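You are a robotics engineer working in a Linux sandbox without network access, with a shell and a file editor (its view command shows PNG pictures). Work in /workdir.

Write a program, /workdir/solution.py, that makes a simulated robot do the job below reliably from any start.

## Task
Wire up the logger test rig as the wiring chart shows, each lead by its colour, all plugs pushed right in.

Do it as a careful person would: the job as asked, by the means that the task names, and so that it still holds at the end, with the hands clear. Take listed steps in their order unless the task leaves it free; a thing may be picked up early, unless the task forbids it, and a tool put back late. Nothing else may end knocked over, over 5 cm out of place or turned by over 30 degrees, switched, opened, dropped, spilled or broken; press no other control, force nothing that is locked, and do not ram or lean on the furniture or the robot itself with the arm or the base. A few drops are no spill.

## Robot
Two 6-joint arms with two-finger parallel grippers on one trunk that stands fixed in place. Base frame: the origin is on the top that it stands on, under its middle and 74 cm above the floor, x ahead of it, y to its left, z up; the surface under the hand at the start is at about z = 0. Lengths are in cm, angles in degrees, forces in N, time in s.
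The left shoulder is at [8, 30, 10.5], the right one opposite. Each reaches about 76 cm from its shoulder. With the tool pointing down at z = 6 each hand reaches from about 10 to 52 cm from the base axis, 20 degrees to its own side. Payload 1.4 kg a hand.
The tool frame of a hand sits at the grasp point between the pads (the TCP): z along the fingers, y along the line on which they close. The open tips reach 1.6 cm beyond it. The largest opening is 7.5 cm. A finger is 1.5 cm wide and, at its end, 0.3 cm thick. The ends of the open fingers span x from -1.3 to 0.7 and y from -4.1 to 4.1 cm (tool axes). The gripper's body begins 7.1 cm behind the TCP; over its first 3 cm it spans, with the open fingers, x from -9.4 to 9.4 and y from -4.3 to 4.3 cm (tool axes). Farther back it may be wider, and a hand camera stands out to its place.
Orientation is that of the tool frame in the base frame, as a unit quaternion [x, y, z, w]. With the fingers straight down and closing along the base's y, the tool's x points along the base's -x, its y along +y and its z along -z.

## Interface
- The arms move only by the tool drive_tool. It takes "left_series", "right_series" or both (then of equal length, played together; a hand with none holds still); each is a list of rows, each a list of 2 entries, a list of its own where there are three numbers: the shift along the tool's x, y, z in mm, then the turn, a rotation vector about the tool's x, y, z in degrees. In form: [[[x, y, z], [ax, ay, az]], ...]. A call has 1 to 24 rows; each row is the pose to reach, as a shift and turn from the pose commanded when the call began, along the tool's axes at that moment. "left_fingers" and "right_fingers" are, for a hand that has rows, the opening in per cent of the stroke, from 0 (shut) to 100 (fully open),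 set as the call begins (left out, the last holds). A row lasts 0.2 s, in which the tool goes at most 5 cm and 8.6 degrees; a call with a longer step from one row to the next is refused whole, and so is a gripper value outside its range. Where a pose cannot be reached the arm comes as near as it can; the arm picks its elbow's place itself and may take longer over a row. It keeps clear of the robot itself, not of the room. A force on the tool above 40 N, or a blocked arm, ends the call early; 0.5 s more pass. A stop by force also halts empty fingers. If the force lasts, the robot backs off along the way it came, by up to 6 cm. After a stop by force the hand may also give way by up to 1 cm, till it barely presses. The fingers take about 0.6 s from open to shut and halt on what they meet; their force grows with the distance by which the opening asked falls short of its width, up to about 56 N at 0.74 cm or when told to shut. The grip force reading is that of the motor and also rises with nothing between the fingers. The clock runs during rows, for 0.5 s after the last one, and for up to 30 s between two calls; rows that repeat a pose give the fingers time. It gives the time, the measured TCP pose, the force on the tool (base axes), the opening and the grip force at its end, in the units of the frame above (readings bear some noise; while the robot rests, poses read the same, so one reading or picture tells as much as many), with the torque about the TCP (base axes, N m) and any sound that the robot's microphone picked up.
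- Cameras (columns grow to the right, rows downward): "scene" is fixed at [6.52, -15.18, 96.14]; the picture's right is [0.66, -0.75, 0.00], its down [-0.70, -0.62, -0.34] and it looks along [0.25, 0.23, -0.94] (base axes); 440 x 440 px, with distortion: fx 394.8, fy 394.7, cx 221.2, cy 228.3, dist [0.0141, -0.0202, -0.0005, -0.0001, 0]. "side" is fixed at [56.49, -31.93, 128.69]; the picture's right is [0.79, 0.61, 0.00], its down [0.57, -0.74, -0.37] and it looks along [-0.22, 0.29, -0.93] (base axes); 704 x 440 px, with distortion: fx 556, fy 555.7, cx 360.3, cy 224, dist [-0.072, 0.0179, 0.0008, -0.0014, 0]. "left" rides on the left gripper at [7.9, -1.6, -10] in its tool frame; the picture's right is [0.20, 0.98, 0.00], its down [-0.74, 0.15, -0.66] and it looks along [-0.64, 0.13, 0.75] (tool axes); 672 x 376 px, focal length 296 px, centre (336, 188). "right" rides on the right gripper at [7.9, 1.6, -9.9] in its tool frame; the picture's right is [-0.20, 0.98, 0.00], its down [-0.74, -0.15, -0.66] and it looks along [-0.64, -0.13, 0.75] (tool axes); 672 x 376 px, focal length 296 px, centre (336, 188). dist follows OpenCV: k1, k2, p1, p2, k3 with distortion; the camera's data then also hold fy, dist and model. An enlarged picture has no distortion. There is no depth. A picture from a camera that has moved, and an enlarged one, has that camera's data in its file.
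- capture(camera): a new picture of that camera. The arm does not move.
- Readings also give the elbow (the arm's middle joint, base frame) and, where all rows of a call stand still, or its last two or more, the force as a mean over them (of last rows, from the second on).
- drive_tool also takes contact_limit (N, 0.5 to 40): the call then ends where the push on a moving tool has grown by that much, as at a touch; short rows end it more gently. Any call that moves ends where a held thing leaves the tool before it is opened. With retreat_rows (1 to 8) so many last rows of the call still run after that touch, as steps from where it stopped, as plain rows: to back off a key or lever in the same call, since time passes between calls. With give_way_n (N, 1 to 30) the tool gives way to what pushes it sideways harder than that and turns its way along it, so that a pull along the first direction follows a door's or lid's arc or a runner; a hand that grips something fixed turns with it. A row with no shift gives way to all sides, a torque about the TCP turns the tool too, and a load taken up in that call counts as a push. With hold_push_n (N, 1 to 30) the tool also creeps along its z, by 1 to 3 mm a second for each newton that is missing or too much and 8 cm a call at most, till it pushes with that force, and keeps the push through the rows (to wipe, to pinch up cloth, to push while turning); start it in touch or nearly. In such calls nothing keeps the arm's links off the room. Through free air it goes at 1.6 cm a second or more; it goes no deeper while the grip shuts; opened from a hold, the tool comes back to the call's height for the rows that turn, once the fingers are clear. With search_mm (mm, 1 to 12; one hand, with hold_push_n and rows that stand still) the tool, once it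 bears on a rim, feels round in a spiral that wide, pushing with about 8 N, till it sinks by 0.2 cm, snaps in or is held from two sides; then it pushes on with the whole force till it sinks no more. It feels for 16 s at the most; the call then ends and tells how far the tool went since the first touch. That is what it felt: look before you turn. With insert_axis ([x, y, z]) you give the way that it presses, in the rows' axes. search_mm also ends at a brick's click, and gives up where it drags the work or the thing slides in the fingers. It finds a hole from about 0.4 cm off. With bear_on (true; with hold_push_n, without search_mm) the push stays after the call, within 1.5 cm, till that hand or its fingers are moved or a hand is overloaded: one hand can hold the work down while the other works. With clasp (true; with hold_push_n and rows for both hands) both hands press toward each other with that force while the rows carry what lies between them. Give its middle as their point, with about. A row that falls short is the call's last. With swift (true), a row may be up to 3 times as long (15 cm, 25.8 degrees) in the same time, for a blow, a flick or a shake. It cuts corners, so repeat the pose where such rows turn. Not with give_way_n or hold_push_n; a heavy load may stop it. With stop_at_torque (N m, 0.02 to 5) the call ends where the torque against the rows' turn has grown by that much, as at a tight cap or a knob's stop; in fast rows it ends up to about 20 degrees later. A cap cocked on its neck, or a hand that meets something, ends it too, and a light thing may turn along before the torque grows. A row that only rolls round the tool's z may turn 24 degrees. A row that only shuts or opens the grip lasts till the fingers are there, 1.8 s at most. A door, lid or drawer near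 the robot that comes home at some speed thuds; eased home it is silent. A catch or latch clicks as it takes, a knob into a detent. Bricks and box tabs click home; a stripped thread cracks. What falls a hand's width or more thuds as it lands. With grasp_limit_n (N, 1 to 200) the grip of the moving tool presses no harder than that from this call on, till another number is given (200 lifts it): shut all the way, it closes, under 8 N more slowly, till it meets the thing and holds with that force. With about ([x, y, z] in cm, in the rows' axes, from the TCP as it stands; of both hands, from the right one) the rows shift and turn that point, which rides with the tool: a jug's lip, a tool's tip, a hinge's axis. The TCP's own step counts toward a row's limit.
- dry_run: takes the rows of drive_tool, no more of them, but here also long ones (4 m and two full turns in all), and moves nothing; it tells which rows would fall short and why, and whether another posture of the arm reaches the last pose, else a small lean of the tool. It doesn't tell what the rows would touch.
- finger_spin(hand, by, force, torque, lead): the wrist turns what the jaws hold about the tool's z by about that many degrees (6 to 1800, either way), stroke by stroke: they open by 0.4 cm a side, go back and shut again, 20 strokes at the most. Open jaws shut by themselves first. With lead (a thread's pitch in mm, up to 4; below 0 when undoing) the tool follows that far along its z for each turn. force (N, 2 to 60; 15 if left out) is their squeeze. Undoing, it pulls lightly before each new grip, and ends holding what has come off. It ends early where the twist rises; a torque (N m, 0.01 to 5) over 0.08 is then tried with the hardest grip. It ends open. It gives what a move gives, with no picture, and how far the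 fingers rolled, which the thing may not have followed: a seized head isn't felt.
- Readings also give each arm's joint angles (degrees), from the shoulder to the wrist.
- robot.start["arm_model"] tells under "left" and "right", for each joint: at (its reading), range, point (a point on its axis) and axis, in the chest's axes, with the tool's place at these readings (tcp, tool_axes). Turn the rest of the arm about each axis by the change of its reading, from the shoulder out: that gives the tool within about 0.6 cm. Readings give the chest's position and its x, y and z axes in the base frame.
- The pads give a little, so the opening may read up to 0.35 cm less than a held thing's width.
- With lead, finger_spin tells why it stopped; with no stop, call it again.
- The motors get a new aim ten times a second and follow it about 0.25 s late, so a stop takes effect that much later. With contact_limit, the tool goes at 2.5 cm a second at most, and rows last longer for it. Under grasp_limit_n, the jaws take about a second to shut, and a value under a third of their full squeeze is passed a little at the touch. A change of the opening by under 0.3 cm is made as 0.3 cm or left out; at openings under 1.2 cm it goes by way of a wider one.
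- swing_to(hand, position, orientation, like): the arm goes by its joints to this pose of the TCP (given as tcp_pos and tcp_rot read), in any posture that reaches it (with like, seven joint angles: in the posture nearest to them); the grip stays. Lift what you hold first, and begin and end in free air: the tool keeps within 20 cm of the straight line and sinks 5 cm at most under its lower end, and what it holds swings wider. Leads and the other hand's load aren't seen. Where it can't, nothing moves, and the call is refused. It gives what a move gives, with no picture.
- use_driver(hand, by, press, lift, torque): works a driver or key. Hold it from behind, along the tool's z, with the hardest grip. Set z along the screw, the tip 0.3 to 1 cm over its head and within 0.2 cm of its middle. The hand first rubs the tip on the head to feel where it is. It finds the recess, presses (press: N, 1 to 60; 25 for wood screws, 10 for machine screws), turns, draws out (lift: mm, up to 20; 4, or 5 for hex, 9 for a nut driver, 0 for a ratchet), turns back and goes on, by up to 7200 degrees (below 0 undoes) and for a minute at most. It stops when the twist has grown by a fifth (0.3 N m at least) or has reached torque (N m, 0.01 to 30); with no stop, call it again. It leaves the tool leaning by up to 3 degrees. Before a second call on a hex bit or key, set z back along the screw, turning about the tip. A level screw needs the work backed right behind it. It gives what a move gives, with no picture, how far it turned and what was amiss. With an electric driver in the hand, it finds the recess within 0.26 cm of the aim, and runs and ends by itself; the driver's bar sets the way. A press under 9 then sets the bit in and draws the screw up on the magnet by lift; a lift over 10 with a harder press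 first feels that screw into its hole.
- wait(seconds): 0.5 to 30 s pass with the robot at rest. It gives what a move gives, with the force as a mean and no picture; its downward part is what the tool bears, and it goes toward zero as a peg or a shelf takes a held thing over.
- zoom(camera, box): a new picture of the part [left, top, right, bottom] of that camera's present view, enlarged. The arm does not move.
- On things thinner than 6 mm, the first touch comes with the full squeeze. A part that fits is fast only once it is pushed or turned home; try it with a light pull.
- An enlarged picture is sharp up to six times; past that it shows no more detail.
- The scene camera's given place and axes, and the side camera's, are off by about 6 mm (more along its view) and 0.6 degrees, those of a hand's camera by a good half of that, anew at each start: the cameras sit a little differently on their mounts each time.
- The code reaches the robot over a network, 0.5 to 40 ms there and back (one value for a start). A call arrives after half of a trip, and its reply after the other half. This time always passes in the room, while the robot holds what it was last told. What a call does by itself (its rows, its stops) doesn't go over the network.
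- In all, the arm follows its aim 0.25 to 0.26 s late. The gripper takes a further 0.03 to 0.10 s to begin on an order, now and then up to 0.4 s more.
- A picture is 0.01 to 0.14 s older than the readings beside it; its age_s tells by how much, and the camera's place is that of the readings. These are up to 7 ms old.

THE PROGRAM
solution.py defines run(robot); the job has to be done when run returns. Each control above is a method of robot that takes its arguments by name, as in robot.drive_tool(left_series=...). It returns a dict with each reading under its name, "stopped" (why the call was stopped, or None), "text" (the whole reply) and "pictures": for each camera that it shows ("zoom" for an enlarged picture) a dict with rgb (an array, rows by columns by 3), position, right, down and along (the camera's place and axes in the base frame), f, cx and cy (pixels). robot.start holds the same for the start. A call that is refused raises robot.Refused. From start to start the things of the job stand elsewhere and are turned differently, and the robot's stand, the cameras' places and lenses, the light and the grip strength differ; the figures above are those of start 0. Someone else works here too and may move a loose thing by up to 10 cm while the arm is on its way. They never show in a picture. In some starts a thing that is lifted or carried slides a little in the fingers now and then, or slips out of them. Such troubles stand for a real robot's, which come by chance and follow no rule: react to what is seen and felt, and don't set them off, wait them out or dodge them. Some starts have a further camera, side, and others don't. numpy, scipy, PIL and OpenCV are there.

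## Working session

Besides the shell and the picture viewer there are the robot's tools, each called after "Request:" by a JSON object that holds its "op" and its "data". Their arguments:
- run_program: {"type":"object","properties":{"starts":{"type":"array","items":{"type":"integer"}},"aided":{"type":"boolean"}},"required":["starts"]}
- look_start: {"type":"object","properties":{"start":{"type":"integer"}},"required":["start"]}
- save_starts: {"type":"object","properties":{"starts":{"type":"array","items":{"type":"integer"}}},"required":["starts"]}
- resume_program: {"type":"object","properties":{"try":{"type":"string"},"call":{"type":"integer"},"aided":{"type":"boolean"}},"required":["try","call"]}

Start 0 reads:
time_s: 0.0
left_tcp_pos: [39.34, 29.58, 11.62]
left_tcp_rot: [-0.001, 1.0, -0.003, -0.015]
left_force: [1.1, 0.2, -0.1]
left_ft_torque: [-0.01, 0.01, 0.0]
left_width: 7.51
left_gripper_force: 0.0
left_joint angles: [0.5, 25.3, 0.0, 75.8, 80.6, 89.6, 0.6]
left_elbow: [19.3, 29.9, 34.39]
right_tcp_pos: [39.78, -29.62, 12.06]
right_tcp_rot: [-0.002, 1.0, 0.004, -0.013]
right_force: [-0.5, 0.9, 0.7]
right_ft_torque: [0.01, 0.04, -0.04]
right_width: 7.51
right_gripper_force: 0.2
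right_joint angles: [0.4, 26.2, 0.0, 73.6, 81.8, 89.6, 0.2]
right_elbow: [19.6, -29.89, 34.2]
chest position: [-0.01, 0.0, 10.51]
chest axes: [[1.0, 0.0, 0.0], [0.0, 1.0, 0.0], [0.0, 0.0, 1.0]]
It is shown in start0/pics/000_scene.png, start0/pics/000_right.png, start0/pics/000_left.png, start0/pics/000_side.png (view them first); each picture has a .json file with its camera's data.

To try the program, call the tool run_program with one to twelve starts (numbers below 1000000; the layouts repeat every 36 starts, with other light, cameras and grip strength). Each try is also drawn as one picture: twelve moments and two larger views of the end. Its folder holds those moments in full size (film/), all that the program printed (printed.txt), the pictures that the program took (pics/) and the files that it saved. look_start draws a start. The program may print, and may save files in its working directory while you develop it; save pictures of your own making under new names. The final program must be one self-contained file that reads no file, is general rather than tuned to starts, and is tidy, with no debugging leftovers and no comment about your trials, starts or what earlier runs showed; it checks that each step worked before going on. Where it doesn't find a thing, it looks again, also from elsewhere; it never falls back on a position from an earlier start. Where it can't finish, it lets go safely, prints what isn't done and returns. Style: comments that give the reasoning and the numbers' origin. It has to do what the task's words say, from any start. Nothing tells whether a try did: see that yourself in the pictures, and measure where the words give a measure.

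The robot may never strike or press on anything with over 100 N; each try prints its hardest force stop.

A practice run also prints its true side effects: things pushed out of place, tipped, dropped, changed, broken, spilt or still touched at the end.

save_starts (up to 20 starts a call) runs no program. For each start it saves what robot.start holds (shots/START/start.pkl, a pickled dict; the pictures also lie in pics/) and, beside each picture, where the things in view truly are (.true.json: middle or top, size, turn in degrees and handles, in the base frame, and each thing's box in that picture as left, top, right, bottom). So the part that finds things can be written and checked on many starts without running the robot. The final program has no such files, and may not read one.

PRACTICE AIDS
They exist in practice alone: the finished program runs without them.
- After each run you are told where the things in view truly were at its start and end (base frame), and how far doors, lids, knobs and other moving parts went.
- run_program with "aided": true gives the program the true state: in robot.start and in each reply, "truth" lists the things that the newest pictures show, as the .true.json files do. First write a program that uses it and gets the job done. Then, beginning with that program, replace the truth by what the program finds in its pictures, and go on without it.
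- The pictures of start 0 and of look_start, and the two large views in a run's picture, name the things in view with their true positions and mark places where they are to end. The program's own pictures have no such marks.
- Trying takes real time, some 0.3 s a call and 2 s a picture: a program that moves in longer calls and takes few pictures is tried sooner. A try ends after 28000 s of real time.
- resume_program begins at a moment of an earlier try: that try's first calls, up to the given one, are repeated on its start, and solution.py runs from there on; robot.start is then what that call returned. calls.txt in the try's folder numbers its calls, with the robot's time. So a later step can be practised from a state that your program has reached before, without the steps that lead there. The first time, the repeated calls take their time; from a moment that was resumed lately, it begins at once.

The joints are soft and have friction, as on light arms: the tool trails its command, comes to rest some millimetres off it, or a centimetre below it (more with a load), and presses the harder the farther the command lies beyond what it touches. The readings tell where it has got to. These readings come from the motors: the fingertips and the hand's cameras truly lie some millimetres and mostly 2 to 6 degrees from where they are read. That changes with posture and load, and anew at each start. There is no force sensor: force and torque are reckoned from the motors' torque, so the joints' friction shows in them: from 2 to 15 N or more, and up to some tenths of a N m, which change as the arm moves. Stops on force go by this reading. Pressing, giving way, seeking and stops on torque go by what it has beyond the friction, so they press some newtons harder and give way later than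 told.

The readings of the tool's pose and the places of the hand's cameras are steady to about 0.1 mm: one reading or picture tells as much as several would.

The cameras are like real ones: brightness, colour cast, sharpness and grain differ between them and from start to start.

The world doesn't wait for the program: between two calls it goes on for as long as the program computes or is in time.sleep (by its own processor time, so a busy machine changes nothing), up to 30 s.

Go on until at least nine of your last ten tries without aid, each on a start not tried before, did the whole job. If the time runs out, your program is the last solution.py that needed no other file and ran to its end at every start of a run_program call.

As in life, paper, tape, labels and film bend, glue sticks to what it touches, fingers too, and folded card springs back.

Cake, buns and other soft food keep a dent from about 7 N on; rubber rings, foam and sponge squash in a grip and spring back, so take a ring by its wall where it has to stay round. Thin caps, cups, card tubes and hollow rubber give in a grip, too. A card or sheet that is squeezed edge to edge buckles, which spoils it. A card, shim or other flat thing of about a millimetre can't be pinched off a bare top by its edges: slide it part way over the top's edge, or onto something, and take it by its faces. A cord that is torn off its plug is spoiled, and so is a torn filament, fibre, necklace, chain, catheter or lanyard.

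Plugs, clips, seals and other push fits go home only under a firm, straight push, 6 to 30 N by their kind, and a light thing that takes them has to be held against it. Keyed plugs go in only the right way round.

```bash
cd /workdir; ls -laR . | head -50; cat start0/pics/*.json; nproc; free -g; python3 -c "import cv2, numpy, scipy; print(cv2.__version__, numpy.__version__, scipy.__version__)"
```

```text
.:
total 16
drwxr-xr-x  4 agent agent 4096 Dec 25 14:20 .
drwxr-xr-x 22 root  root  4096 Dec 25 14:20 ..
drwxr-xr-x  2 agent agent 4096 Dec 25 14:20 pics
drwxr-xr-x  3 agent agent 4096 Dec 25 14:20 start0

./pics:
total 8
drwxr-xr-x 2 agent agent 4096 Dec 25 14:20 .
drwxr-xr-x 4 agent agent 4096 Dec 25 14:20 ..

./start0:
total 12
drwxr-xr-x 3 agent agent 4096 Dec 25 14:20 .
drwxr-xr-x 4 agent agent 4096 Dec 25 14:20 ..
drwxr-xr-x 2 agent agent 4096 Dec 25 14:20 pics

./start0/pics:
total 1648
drwxr-xr-x 2 agent agent   4096 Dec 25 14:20 .
drwxr-xr-x 3 agent agent   4096 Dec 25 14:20 ..
-rw-r--r-- 1 agent agent    194 Jan  1  1970 000_left.json
-rw-r--r-- 1 agent agent 373130 Jan  1  1970 000_left.png
-rw-r--r-- 1 agent agent    196 Jan  1  1970 000_right.json
-rw-r--r-- 1 agent agent 414795 Jan  1  1970 000_right.png
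-rw-r--r-- 1 agent agent    275 Jan  1  1970 000_scene.json
-rw-r--r-- 1 agent agent 329264 Jan  1  1970 000_scene.png
-rw-r--r-- 1 agent agent    270 Jan  1  1970 000_side.json
-rw-r--r-- 1 agent agent 532554 Jan  1  1970 000_side.png
{"position": [31.78, 28.01, 21.71], "right": [-0.2058, 0.9787, 0.0016], "down": [0.7577, 0.1583, 0.6332], "along": [0.6194, 0.1315, -0.774], "f": 296.5, "cx": 336.0, "cy": 188.0, "age_s": 0.048}{"position": [32.1, -28.07, 22.25], "right": [0.1984, 0.9801, 0.0026], "down": [0.7559, -0.1548, 0.6361], "along": [0.6239, -0.1242, -0.7716], "f": 296.5, "cx": 336.0, "cy": 188.0, "age_s": 0.045}{"position": [6.52, -15.18, 96.14], "right": [0.6641, -0.7477, 0.0], "down": [-0.7033, -0.6246, -0.3394], "along": [0.2538, 0.2254, -0.9406], "f": 394.8, "cx": 221.2, "cy": 228.3, "fy": 394.7, "dist": [0.0141, -0.0202, -0.0005, -0.0001, 0], "model": "radial", "age_s": 0.029}{"position": [56.49, -31.93, 128.69], "right": [0.7931, 0.609, 0.0], "down": [0.5664, -0.7376, -0.3675], "along": [-0.2238, 0.2915, -0.93], "f": 556.0, "cx": 360.3, "cy": 224.0, "fy": 555.7, "dist": [-0.072, 0.0179, 0.0008, -0.0014, 0], "model": "radial", "age_s": 0.05}2
               total        used        free      shared  buff/cache   available
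Mem:               3           0           3           0           0           3
Swap:              0           0           0
4.12.0 2.3.5 1.16.1
```

View /workdir/start0/pics/000_scene.png

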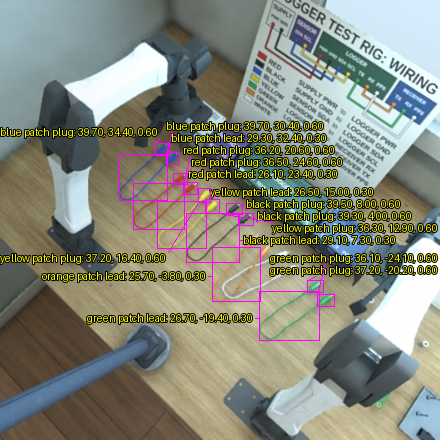

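View /workdir/start0/pics/000_side.png

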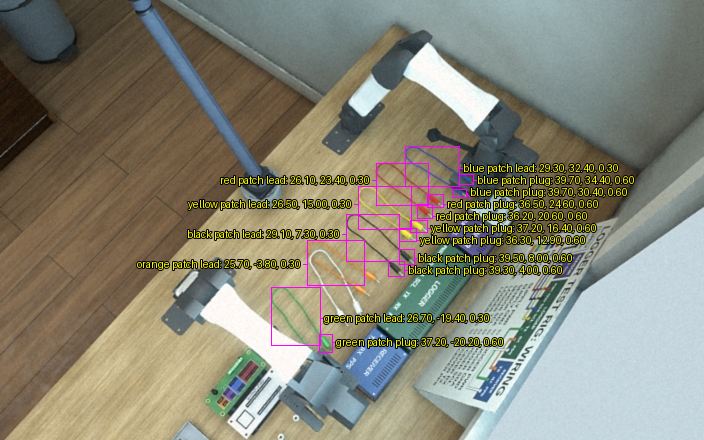

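View /workdir/start0/pics/000_left.png

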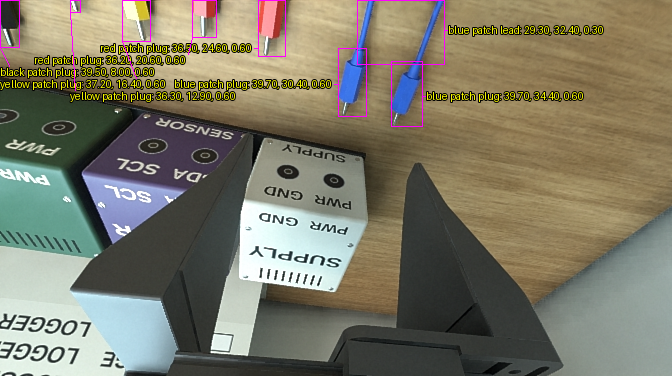

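View /workdir/start0/pics/000_right.png

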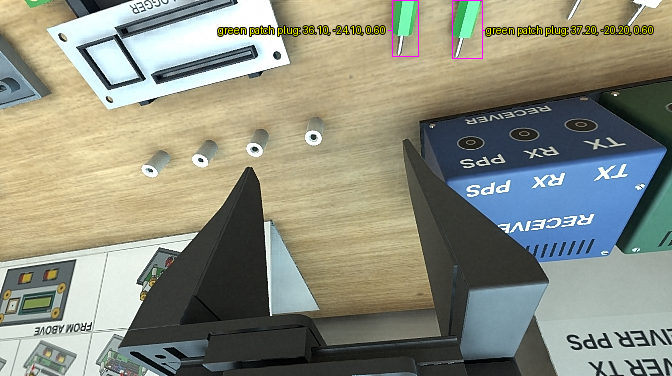

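Request:
{"op": "save_starts", "data": {"starts": [0,1,2,3,4,5,6,7,8,9,10,11,12,13,14,15,16,17,18,19]}}

```text
shots/0: start.pkl, pics/000_scene.true.json, pics/000_right.true.json, pics/000_left.true.json, pics/000_side.true.json
shots/1: start.pkl, pics/000_scene.true.json, pics/000_right.true.json, pics/000_left.true.json, pics/000_side.true.json
shots/2: start.pkl, pics/000_scene.true.json, pics/000_right.true.json, pics/000_left.true.json, pics/000_side.true.json
shots/3: start.pkl, pics/000_scene.true.json, pics/000_right.true.json, pics/000_left.true.json, pics/000_side.true.json
shots/4: start.pkl, pics/000_scene.true.json, pics/000_right.true.json, pics/000_left.true.json, pics/000_side.true.json
shots/5: start.pkl, pics/000_scene.true.json, pics/000_right.true.json, pics/000_left.true.json, pics/000_side.true.json
shots/6: start.pkl, pics/000_scene.true.json, pics/000_right.true.json, pics/000_left.true.json, pics/000_side.true.json
shots/7: start.pkl, pics/000_scene.true.json, pics/000_right.true.json, pics/000_left.true.json, pics/000_side.true.json
shots/8: start.pkl, pics/000_scene.true.json, pics/000_right.true.json, pics/000_left.true.json, pics/000_side.true.json
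shots/9: start.pkl, pics/000_scene.true.json, pics/000_right.true.json, pics/000_left.true.json, pics/000_side.true.json
shots/10: start.pkl, pics/000_scene.true.json, pics/000_right.true.json, pics/000_left.true.json, pics/000_side.true.json
shots/11: start.pkl, pics/000_scene.true.json, pics/000_right.true.json, pics/000_left.true.json, pics/000_side.true.json
shots/12: start.pkl, pics/000_scene.true.json, pics/000_right.true.json, pics/000_left.true.json, pics/000_side.true.json
shots/13: start.pkl, pics/000_scene.true.json, pics/000_right.true.json, pics/000_left.true.json, pics/000_side.true.json
shots/14: start.pkl, pics/000_scene.true.json, pics/000_right.true.json, pics/000_left.true.json, pics/000_side.true.json
shots/15: start.pkl, pics/000_scene.true.json, pics/000_right.true.json, pics/000_left.true.json, pics/000_side.true.json
shots/16: start.pkl, pics/000_scene.true.json, pics/000_right.true.json, pics/000_left.true.json, pics/000_side.true.json
shots/17: start.pkl, pics/000_scene.true.json, pics/000_right.true.json, pics/000_left.true.json, pics/000_side.true.json
shots/18: start.pkl, pics/000_scene.true.json, pics/000_right.true.json, pics/000_left.true.json, pics/000_side.true.json
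shots/19: start.pkl, pics/000_scene.true.json, pics/000_right.true.json, pics/000_left.true.json, pics/000_side.true.json
```

Request:
{"op": "save_starts", "data": {"starts": [20,21,22,23,24,25,26,27,28,29,30,31,32,33,34,35]}}

```text
shots/20: start.pkl, pics/000_scene.true.json, pics/000_right.true.json, pics/000_left.true.json, pics/000_side.true.json
shots/21: start.pkl, pics/000_scene.true.json, pics/000_right.true.json, pics/000_left.true.json, pics/000_side.true.json
shots/22: start.pkl, pics/000_scene.true.json, pics/000_right.true.json, pics/000_left.true.json, pics/000_side.true.json
shots/23: start.pkl, pics/000_scene.true.json, pics/000_right.true.json, pics/000_left.true.json, pics/000_side.true.json
shots/24: start.pkl, pics/000_scene.true.json, pics/000_right.true.json, pics/000_left.true.json, pics/000_side.true.json
shots/25: start.pkl, pics/000_scene.true.json, pics/000_right.true.json, pics/000_left.true.json, pics/000_side.true.json
shots/26: start.pkl, pics/000_scene.true.json, pics/000_right.true.json, pics/000_left.true.json, pics/000_side.true.json
shots/27: start.pkl, pics/000_scene.true.json, pics/000_right.true.json, pics/000_left.true.json, pics/000_side.true.json
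shots/28: start.pkl, pics/000_scene.true.json, pics/000_right.true.json, pics/000_left.true.json, pics/000_side.true.json
shots/29: start.pkl, pics/000_scene.true.json, pics/000_right.true.json, pics/000_left.true.json, pics/000_side.true.json
shots/30: start.pkl, pics/000_scene.true.json, pics/000_right.true.json, pics/000_left.true.json, pics/000_side.true.json
shots/31: start.pkl, pics/000_scene.true.json, pics/000_right.true.json, pics/000_left.true.json, pics/000_side.true.json
shots/32: start.pkl, pics/000_scene.true.json, pics/000_right.true.json, pics/000_left.true.json, pics/000_side.true.json
shots/33: start.pkl, pics/000_scene.true.json, pics/000_right.true.json, pics/000_left.true.json, pics/000_side.true.json
shots/34: start.pkl, pics/000_scene.true.json, pics/000_right.true.json, pics/000_left.true.json, pics/000_side.true.json
shots/35: start.pkl, pics/000_scene.true.json, pics/000_right.true.json, pics/000_left.true.json, pics/000_side.true.json
```

```bash
cd /workdir; ls shots/0/pics; for c in scene right left side; do echo $c; cat shots/0/pics/000_$c.true.json; echo; done; python3 -c "
import pickle
s=pickle.load(open('shots/0/start.pkl','rb'))
for k,v in s.items():
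    if k=='pictures':
        for c,p in v.items(): print(c,{a:(b.shape if hasattr(b,'shape') else b) for a,b in p.items()})
    else: print(k,v)
"
```

```text
000_left.json
000_left.png
000_left.true.json
000_right.json
000_right.png
000_right.true.json
000_scene.json
000_scene.png
000_scene.true.json
000_side.json
000_side.png
000_side.true.json
scene
{"time_s": 0.0, "things": [{"name": "red patch lead", "centre": [26.1, 23.4, 0.3], "corners": [[19.7, 22.0, 0.2], [33.9, 20.7, 0.6], [34.2, 24.7, 0.6], [20.1, 25.6, 0.2]], "top_z": 0.6, "box": [133, 183, 184, 229]}, {"name": "red patch plug", "centre": [36.5, 24.6, 0.6], "size": [1.4, 1.2, 4.9], "yaw": -95.0, "tilt": 90, "foot_top_z": [0.0, 1.2], "box": [173, 173, 187, 184]}, {"name": "red patch plug", "centre": [36.2, 20.6, 0.6], "size": [1.4, 1.2, 4.9], "yaw": -95.0, "tilt": 90, "foot_top_z": [0.0, 1.2], "box": [183, 182, 197, 194]}, {"name": "black patch lead", "centre": [29.1, 7.3, 0.3], "corners": [[22.7, 5.8, 0.2], [37.0, 4.4, 0.6], [37.3, 8.4, 0.6], [22.4, 9.1, 0.2]], "top_z": 0.6, "box": [186, 213, 239, 262]}, {"name": "black patch plug", "centre": [39.5, 8.0, 0.6], "size": [1.4, 1.2, 4.9], "yaw": -98.0, "tilt": 90, "foot_top_z": [0.0, 1.2], "box": [226, 203, 242, 214]}, {"name": "black patch plug", "centre": [39.3, 4.0, 0.6], "size": [1.4, 1.2, 4.9], "yaw": -99.0, "tilt": 90, "foot_top_z": [0.0, 1.2], "box": [238, 213, 253, 225]}, {"name": "blue patch lead", "centre": [29.3, 32.4, 0.3], "corners": [[22.5, 33.7, 0.2], [22.8, 30.8, 0.2], [37.4, 30.4, 0.6], [37.4, 34.4, 0.6]], "top_z": 0.6, "box": [119, 154, 167, 200]}, {"name": "blue patch plug", "centre": [39.7, 34.4, 0.6], "size": [1.4, 1.2, 4.9], "yaw": -90.0, "tilt": 90, "foot_top_z": [0.0, 1.2], "box": [155, 143, 169, 155]}, {"name": "blue patch plug", "centre":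 [39.7, 30.4, 0.6], "size": [1.4, 1.2, 4.9], "yaw": -90.0, "tilt": 90, "foot_top_z": [0.0, 1.2], "box": [166, 152, 179, 164]}, {"name": "yellow patch lead", "centre": [26.5, 15.0, 0.3], "corners": [[20.1, 14.1, 0.2], [34.1, 12.9, 0.6], [35.0, 16.3, 0.6], [20.4, 17.3, 0.2]], "top_z": 0.6, "box": [157, 201, 206, 248]}, {"name": "yellow patch plug", "centre": [37.2, 16.4, 0.6], "size": [1.4, 1.2, 4.9], "yaw": -87.0, "tilt": 90, "foot_top_z": [0.0, 1.2], "box": [198, 188, 210, 202]}, {"name": "yellow patch plug", "centre": [36.3, 12.9, 0.6], "size": [1.4, 1.2, 4.9], "yaw": -92.0, "tilt": 90, "foot_top_z": [0.0, 1.2], "box": [205, 199, 219, 213]}, {"name": "green patch lead", "centre": [26.7, -19.4, 0.3], "corners": [[20.1, -19.7, 0.2], [33.9, -23.5, 0.6], [35.0, -19.6, 0.6], [20.4, -16.4, 0.2]], "top_z": 0.6, "box": [259, 291, 319, 340]}, {"name": "green patch plug", "centre": [37.2, -20.2, 0.6], "size": [1.4, 1.2, 4.9], "yaw": -105.0, "tilt": 90, "foot_top_z": [0.0, 1.2], "box": [307, 280, 323, 292]}, {"name": "green patch plug", "centre": [36.1, -24.1, 0.6], "size": [1.4, 1.2, 4.9], "yaw": -105.0, "tilt": 90, "foot_top_z": [0.0, 1.2], "box": [317, 294, 334, 306]}, {"name": "orange patch lead", "centre": [25.7, -3.8, 0.3], "corners": [[19.1, -2.6, 0.2], [19.6, -5.8, 0.2], [33.7, -5.4, 0.7], [33.7, -1.2, 0.6]], "top_z": 0.7, "box": [212, 247, 260, 301]}]}
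right
{"time_s": 0.0, "things": [{"name": "red patch lead", "centre": [26.1, 23.4, 0.3], "corners": [[19.7, 22.0, 0.2], [33.9, 20.7, 0.6], [34.2, 24.7, 0.6], [20.1, 25.6, 0.2]], "top_z": 0.6}, {"name": "red patch plug", "centre": [36.5, 24.6, 0.6], "size": [1.4, 1.2, 4.9], "yaw": -95.0, "tilt": 90, "foot_top_z": [0.0, 1.2]}, {"name": "red patch plug", "centre": [36.2, 20.6, 0.6], "size": [1.4, 1.2, 4.9], "yaw": -95.0, "tilt": 90, "foot_top_z": [0.0, 1.2]}, {"name": "black patch lead", "centre": [29.1, 7.3, 0.3], "corners": [[22.7, 5.8, 0.2], [37.0, 4.4, 0.6], [37.3, 8.4, 0.6], [22.4, 9.1, 0.2]], "top_z": 0.6}, {"name": "black patch plug", "centre": [39.5, 8.0, 0.6], "size": [1.4, 1.2, 4.9], "yaw": -98.0, "tilt": 90, "foot_top_z": [0.0, 1.2]}, {"name": "black patch plug", "centre": [39.3, 4.0, 0.6], "size": [1.4, 1.2, 4.9], "yaw": -99.0, "tilt": 90, "foot_top_z": [0.0, 1.2]}, {"name": "blue patch lead", "centre": [29.3, 32.4, 0.3], "corners": [[22.5, 33.7, 0.2], [22.8, 30.8, 0.2], [37.4, 30.4, 0.6], [37.4, 34.4, 0.6]], "top_z": 0.6}, {"name": "blue patch plug", "centre": [39.7, 34.4, 0.6], "size": [1.4, 1.2, 4.9], "yaw": -90.0, "tilt": 90, "foot_top_z": [0.0, 1.2]}, {"name": "blue patch plug", "centre": [39.7, 30.4, 0.6], "size": [1.4, 1.2, 4.9], "yaw": -90.0, "tilt": 90, "foot_top_z": [0.0, 1.2]}, {"name": "yellow patch lead", "centre": [26.5, 15.0, 0.3], "corners": [[20.1, 14.1, 0.2], [34.1, 12.9, 0.6], [35.0, 16.3, 0.6], [20.4, 17.3, 0.2]], "top_z": 0.6}, {"name": "yellow patch plug", "centre": [37.2, 16.4, 0.6], "size": [1.4, 1.2, 4.9], "yaw": -87.0, "tilt": 90, "foot_top_z": [0.0, 1.2]}, {"name": "yellow patch plug", "centre": [36.3, 12.9, 0.6], "size": [1.4, 1.2, 4.9], "yaw": -92.0, "tilt": 90, "foot_top_z": [0.0, 1.2]}, {"name": "green patch lead", "centre": [26.7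, -19.4, 0.3], "corners": [[20.1, -19.7, 0.2], [33.9, -23.5, 0.6], [35.0, -19.6, 0.6], [20.4, -16.4, 0.2]], "top_z": 0.6}, {"name": "green patch plug", "centre": [37.2, -20.2, 0.6], "size": [1.4, 1.2, 4.9], "yaw": -105.0, "tilt": 90, "foot_top_z": [0.0, 1.2], "box": [452, 0, 482, 58]}, {"name": "green patch plug", "centre": [36.1, -24.1, 0.6], "size": [1.4, 1.2, 4.9], "yaw": -105.0, "tilt": 90, "foot_top_z": [0.0, 1.2], "box": [392, 0, 418, 56]}, {"name": "orange patch lead", "centre": [25.7, -3.8, 0.3], "corners": [[19.1, -2.6, 0.2], [19.6, -5.8, 0.2], [33.7, -5.4, 0.7], [33.7, -1.2, 0.6]], "top_z": 0.7}]}
left
{"time_s": 0.0, "things": [{"name": "red patch lead", "centre": [26.1, 23.4, 0.3], "corners": [[19.7, 22.0, 0.2], [33.9, 20.7, 0.6], [34.2, 24.7, 0.6], [20.1, 25.6, 0.2]], "top_z": 0.6}, {"name": "red patch plug", "centre": [36.5, 24.6, 0.6], "size": [1.4, 1.2, 4.9], "yaw": -95.0, "tilt": 90, "foot_top_z": [0.0, 1.2], "box": [258, 0, 285, 56]}, {"name": "red patch plug", "centre": [36.2, 20.6, 0.6], "size": [1.4, 1.2, 4.9], "yaw": -95.0, "tilt": 90, "foot_top_z": [0.0, 1.2], "box": [192, 0, 216, 37]}, {"name": "black patch lead", "centre": [29.1, 7.3, 0.3], "corners": [[22.7, 5.8, 0.2], [37.0, 4.4, 0.6], [37.3, 8.4, 0.6], [22.4, 9.1, 0.2]], "top_z": 0.6}, {"name": "black patch plug", "centre": [39.5, 8.0, 0.6], "size": [1.4, 1.2, 4.9], "yaw": -98.0, "tilt": 90, "foot_top_z": [0.0, 1.2], "box": [0, 0, 19, 47]}, {"name": "black patch plug", "centre": [39.3, 4.0, 0.6], "size": [1.4, 1.2, 4.9], "yaw": -99.0, "tilt": 90, "foot_top_z": [0.0, 1.2]}, {"name": "blue patch lead", "centre": [29.3, 32.4, 0.3], "corners": [[22.5, 33.7, 0.2], [22.8, 30.8, 0.2], [37.4, 30.4, 0.6], [37.4, 34.4, 0.6]], "top_z": 0.6, "box": [357, 0, 444, 64]}, {"name": "blue patch plug", "centre":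 [39.7, 34.4, 0.6], "size": [1.4, 1.2, 4.9], "yaw": -90.0, "tilt": 90, "foot_top_z": [0.0, 1.2], "box": [391, 61, 422, 126]}, {"name": "blue patch plug", "centre": [39.7, 30.4, 0.6], "size": [1.4, 1.2, 4.9], "yaw": -90.0, "tilt": 90, "foot_top_z": [0.0, 1.2], "box": [338, 48, 366, 116]}, {"name": "yellow patch lead", "centre": [26.5, 15.0, 0.3], "corners": [[20.1, 14.1, 0.2], [34.1, 12.9, 0.6], [35.0, 16.3, 0.6], [20.4, 17.3, 0.2]], "top_z": 0.6}, {"name": "yellow patch plug", "centre": [37.2, 16.4, 0.6], "size": [1.4, 1.2, 4.9], "yaw": -87.0, "tilt": 90, "foot_top_z": [0.0, 1.2], "box": [122, 0, 150, 41]}, {"name": "yellow patch plug", "centre": [36.3, 12.9, 0.6], "size": [1.4, 1.2, 4.9], "yaw": -92.0, "tilt": 90, "foot_top_z": [0.0, 1.2], "box": [70, 0, 80, 12]}, {"name": "green patch lead", "centre": [26.7, -19.4, 0.3], "corners": [[20.1, -19.7, 0.2], [33.9, -23.5, 0.6], [35.0, -19.6, 0.6], [20.4, -16.4, 0.2]], "top_z": 0.6}, {"name": "green patch plug", "centre": [37.2, -20.2, 0.6], "size": [1.4, 1.2, 4.9], "yaw": -105.0, "tilt": 90, "foot_top_z": [0.0, 1.2]}, {"name": "green patch plug", "centre": [36.1, -24.1, 0.6], "size": [1.4, 1.2, 4.9], "yaw": -105.0, "tilt": 90, "foot_top_z": [0.0, 1.2]}, {"name": "orange patch lead", "centre": [25.7, -3.8, 0.3], "corners": [[19.1, -2.6, 0.2], [19.6, -5.8, 0.2], [33.7, -5.4, 0.7], [33.7, -1.2, 0.6]], "top_z": 0.7}]}
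side
{"time_s": 0.0, "things": [{"name": "red patch lead", "centre": [26.1, 23.4, 0.3], "corners": [[19.7, 22.0, 0.2], [33.9, 20.7, 0.6], [34.2, 24.7, 0.6], [20.1, 25.6, 0.2]], "top_z": 0.6, "box": [376, 163, 428, 205]}, {"name": "red patch plug", "centre": [36.5, 24.6, 0.6], "size": [1.4, 1.2, 4.9], "yaw": -95.0, "tilt": 90, "foot_top_z": [0.0, 1.2], "box": [427, 194, 443, 207]}, {"name": "red patch plug", "centre": [36.2, 20.6, 0.6], "size": [1.4, 1.2, 4.9], "yaw": -95.0, "tilt": 90, "foot_top_z": [0.0, 1.2], "box": [417, 204, 432, 218]}, {"name": "black patch lead", "centre": [29.1, 7.3, 0.3], "corners": [[22.7, 5.8, 0.2], [37.0, 4.4, 0.6], [37.3, 8.4, 0.6], [22.4, 9.1, 0.2]], "top_z": 0.6, "box": [346, 214, 399, 261]}, {"name": "black patch plug", "centre": [39.5, 8.0, 0.6], "size": [1.4, 1.2, 4.9], "yaw": -98.0, "tilt": 90, "foot_top_z": [0.0, 1.2], "box": [399, 249, 414, 264]}, {"name": "black patch plug", "centre": [39.3, 4.0, 0.6], "size": [1.4, 1.2, 4.9], "yaw": -99.0, "tilt": 90, "foot_top_z": [0.0, 1.2], "box": [388, 261, 404, 276]}, {"name": "blue patch lead", "centre": [29.3, 32.4, 0.3], "corners": [[22.5, 33.7, 0.2], [22.8, 30.8, 0.2], [37.4, 30.4, 0.6], [37.4, 34.4, 0.6]], "top_z": 0.6, "box": [405, 146, 459, 186]}, {"name": "blue patch plug", "centre": [39.7, 34.4, 0.6], "size": [1.4, 1.2, 4.9], "yaw": -90.0, "tilt": 90, "foot_top_z": [0.0, 1.2], "box": [459, 174, 473, 184]}, {"name": "blue patch plug", "centre": [39.7, 30.4, 0.6], "size": [1.4, 1.2, 4.9], "yaw": -90.0, "tilt": 90, "foot_top_z": [0.0, 1.2], "box": [452, 189, 466, 197]}, {"name": "yellow patch lead", "centre": [26.5, 15.0, 0.3], "corners": [[20.1, 14.1, 0.2], [34.1, 12.9, 0.6], [35.0, 16.3, 0.6], [20.4, 17.3, 0.2]], "top_z": 0.6, "box": [358, 186, 411, 229]}, {"name": "yellow patch plug",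 "centre": [37.2, 16.4, 0.6], "size": [1.4, 1.2, 4.9], "yaw": -87.0, "tilt": 90, "foot_top_z": [0.0, 1.2], "box": [410, 220, 427, 232]}, {"name": "yellow patch plug", "centre": [36.3, 12.9, 0.6], "size": [1.4, 1.2, 4.9], "yaw": -92.0, "tilt": 90, "foot_top_z": [0.0, 1.2], "box": [399, 228, 416, 241]}, {"name": "green patch lead", "centre": [26.7, -19.4, 0.3], "corners": [[20.1, -19.7, 0.2], [33.9, -23.5, 0.6], [35.0, -19.6, 0.6], [20.4, -16.4, 0.2]], "top_z": 0.6, "box": [271, 287, 320, 345]}, {"name": "green patch plug", "centre": [37.2, -20.2, 0.6], "size": [1.4, 1.2, 4.9], "yaw": -105.0, "tilt": 90, "foot_top_z": [0.0, 1.2], "box": [319, 334, 332, 352]}, {"name": "green patch plug", "centre": [36.1, -24.1, 0.6], "size": [1.4, 1.2, 4.9], "yaw": -105.0, "tilt": 90, "foot_top_z": [0.0, 1.2]}, {"name": "orange patch lead", "centre": [25.7, -3.8, 0.3], "corners": [[19.1, -2.6, 0.2], [19.6, -5.8, 0.2], [33.7, -5.4, 0.7], [33.7, -1.2, 0.6]], "top_z": 0.7, "box": [307, 240, 364, 285]}]}
stopped None
text time_s: 0.0
left_tcp_pos: [39.34, 29.58, 11.62]
left_tcp_rot: [-0.001, 1.0, -0.003, -0.015]
left_force: [1.1, 0.2, -0.1]
left_ft_torque: [-0.01, 0.01, 0.0]
left_width: 7.51
left_gripper_force: 0.0
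left_joint angles: [0.5, 25.3, 0.0, 75.8, 80.6, 89.6, 0.6]
left_elbow: [19.3, 29.9, 34.39]
right_tcp_pos: [39.78, -29.62, 12.06]
right_tcp_rot: [-0.002, 1.0, 0.004, -0.013]
right_force: [-0.5, 0.9, 0.7]
right_ft_torque: [0.01, 0.04, -0.04]
right_width: 7.51
right_gripper_force: 0.2
right_joint angles: [0.4, 26.2, 0.0, 73.6, 81.8, 89.6, 0.2]
right_elbow: [19.6, -29.89, 34.2]
chest position: [-0.01, 0.0, 10.51]
chest axes: [[1.0, 0.0, 0.0], [0.0, 1.0, 0.0], [0.0, 0.0, 1.0]]
time_s 0.0
left_tcp_pos [39.34, 29.58, 11.62]
left_tcp_rot [-0.001, 1.0, -0.003, -0.015]
left_force [1.1, 0.2, -0.1]
left_ft_torque [-0.01, 0.01, 0.0]
left_width 7.51
left_gripper_force 0.0
left_joint angles [0.5, 25.3, 0.0, 75.8, 80.6, 89.6, 0.6]
left_elbow [19.3, 29.9, 34.39]
right_tcp_pos [39.78, -29.62, 12.06]
right_tcp_rot [-0.002, 1.0, 0.004, -0.013]
right_force [-0.5, 0.9, 0.7]
right_ft_torque [0.01, 0.04, -0.04]
right_width 7.51
right_gripper_force 0.2
right_joint angles [0.4, 26.2, 0.0, 73.6, 81.8, 89.6, 0.2]
right_elbow [19.6, -29.89, 34.2]
chest position [-0.01, 0.0, 10.51]
chest axes [[1.0, 0.0, 0.0], [0.0, 1.0, 0.0], [0.0, 0.0, 1.0]]
scene {'position': (3,), 'right': (3,), 'down': (3,), 'along': (3,), 'f': 394.8, 'cx': 221.2, 'cy': 228.3, 'fy': 394.7, 'dist': (5,), 'model': 'radial', 'age_s': 0.029, 'rgb': (440, 440, 3)}
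right {'position': (3,), 'right': (3,), 'down': (3,), 'along': (3,), 'f': 296.5, 'cx': 336.0, 'cy': 188.0, 'age_s': 0.045, 'rgb': (376, 672, 3)}
left {'position': (3,), 'right': (3,), 'down': (3,), 'along': (3,), 'f': 296.5, 'cx': 336.0, 'cy': 188.0, 'age_s': 0.048, 'rgb': (376, 672, 3)}
side {'position': (3,), 'right': (3,), 'down': (3,), 'along': (3,), 'f': 556.0, 'cx': 360.3, 'cy': 224.0, 'fy': 555.7, 'dist': (5,), 'model': 'radial', 'age_s': 0.05, 'rgb': (440, 704, 3)}
arm_model {'left': {'at': [0.49, 25.33, 0.0, 75.83, 80.58, 89.64, 0.58], 'range': [[-148.0, 173.0], [-88.0, 118.0], [0.0, 0.0], [2.0, 175.0], [-88.0, 88.0], [2.0, 178.0], [-118.0, 118.0]], 'point': [[6.0, 30.0, -4.09], [8.0, 29.98, 0.0], [8.0, 29.98, 0.0], [19.29, 29.88, 23.87], [44.49, 29.67, 25.01], [48.22, 29.64, 17.49], [44.16, 29.65, 14.08]], 'axis': [[0.0, 0.0, -1.0], [0.0085, 1.0, 0.0], [0.0, 0.0, 0.0], [0.0085, 1.0, 0.0], [0.0085, 1.0, 0.0], [0.9995, -0.0085, -0.0304], [0.0304, 0.006, 0.9995]], 'slides': [False, False, False, False, False, False, False], 'tcp': [39.36, 29.57, 1.12], 'tool_axes': [[-0.9995, -0.0016, 0.0304], [-0.0018, 1.0, -0.006], [-0.0304, -0.006, -0.9995]]}, 'right': {'at': [0.41, 26.16, 0.0, 73.58, 81.76, 89.61, 0.21], 'range': [[-148.0, 173.0], [-88.0, 118.0], [0.0, 0.0], [2.0, 175.0], [-88.0, 88.0], [2.0, 178.0], [-118.0, 118.0]], 'point': [[6.0, -30.0, -4.09], [8.0, -29.98, 0.0], [8.0, -29.98, 0.0], [19.64, -29.9, 23.7], [44.8, -29.72, 25.47], [48.55, -29.7, 17.97], [44.51, -29.7, 14.55]], 'axis': [[0.0, 0.0, 1.0], [-0.0071, 1.0, 0.0], [0.0, 0.0, 0.0], [-0.0071, 1.0, 0.0], [-0.0071, 1.0, 0.0], [-0.9996, -0.0071, 0.0261], [-0.0261, 0.0066, -0.9996]], 'slides': [False, False, False, False, False, False, False], 'tcp': [39.77, -29.63, 1.57], 'tool_axes': [[-0.9997, -0.0035,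 0.0261], [-0.0033, 1.0, 0.0067], [-0.0261, 0.0066, -0.9996]]}}
```

```bash
cd /workdir; mkdir -p dev/v; cat > dev/mont.py <<'E'
import sys, cv2, numpy as np
def mont(files, cols, out, scale=1.0, labels=None):
    ims=[cv2.imread(f) if isinstance(f,str) else f for f in files]
    ims=[cv2.resize(i,None,fx=scale,fy=scale,interpolation=cv2.INTER_AREA if scale<1 else cv2.INTER_CUBIC) for i in ims]
    h=max(i.shape[0] for i in ims); w=max(i.shape[1] for i in ims)
    rows=(len(ims)+cols-1)//cols
    M=np.zeros((rows*h,cols*w,3),np.uint8)
    for k,i in enumerate(ims):
        r,c=divmod(k,cols)
        M[r*h:r*h+i.shape[0],c*w:c*w+i.shape[1]]=i
        if labels: cv2.putText(M,str(labels[k]),(c*w+4,r*h+18),0,0.6,(255,0,255),2)
    cv2.imwrite(out,M)
if __name__=='__main__':
    mont(sys.argv[4:],int(sys.argv[1]),sys.argv[2],float(sys.argv[3]))
E
cd dev; python3 -c "
from mont import mont
mont([f'../shots/{i}/pics/000_scene.png' for i in range(12)],4,'v/a.png',1.0,list(range(12)))
mont([f'../shots/{i}/pics/000_scene.png' for i in range(12,24)],4,'v/b.png',1.0,list(range(12,24)))
mont([f'../shots/{i}/pics/000_scene.png' for i in range(24,36)],4,'v/c.png',1.0,list(range(24,36)))
"
```

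```text
(no output)
```

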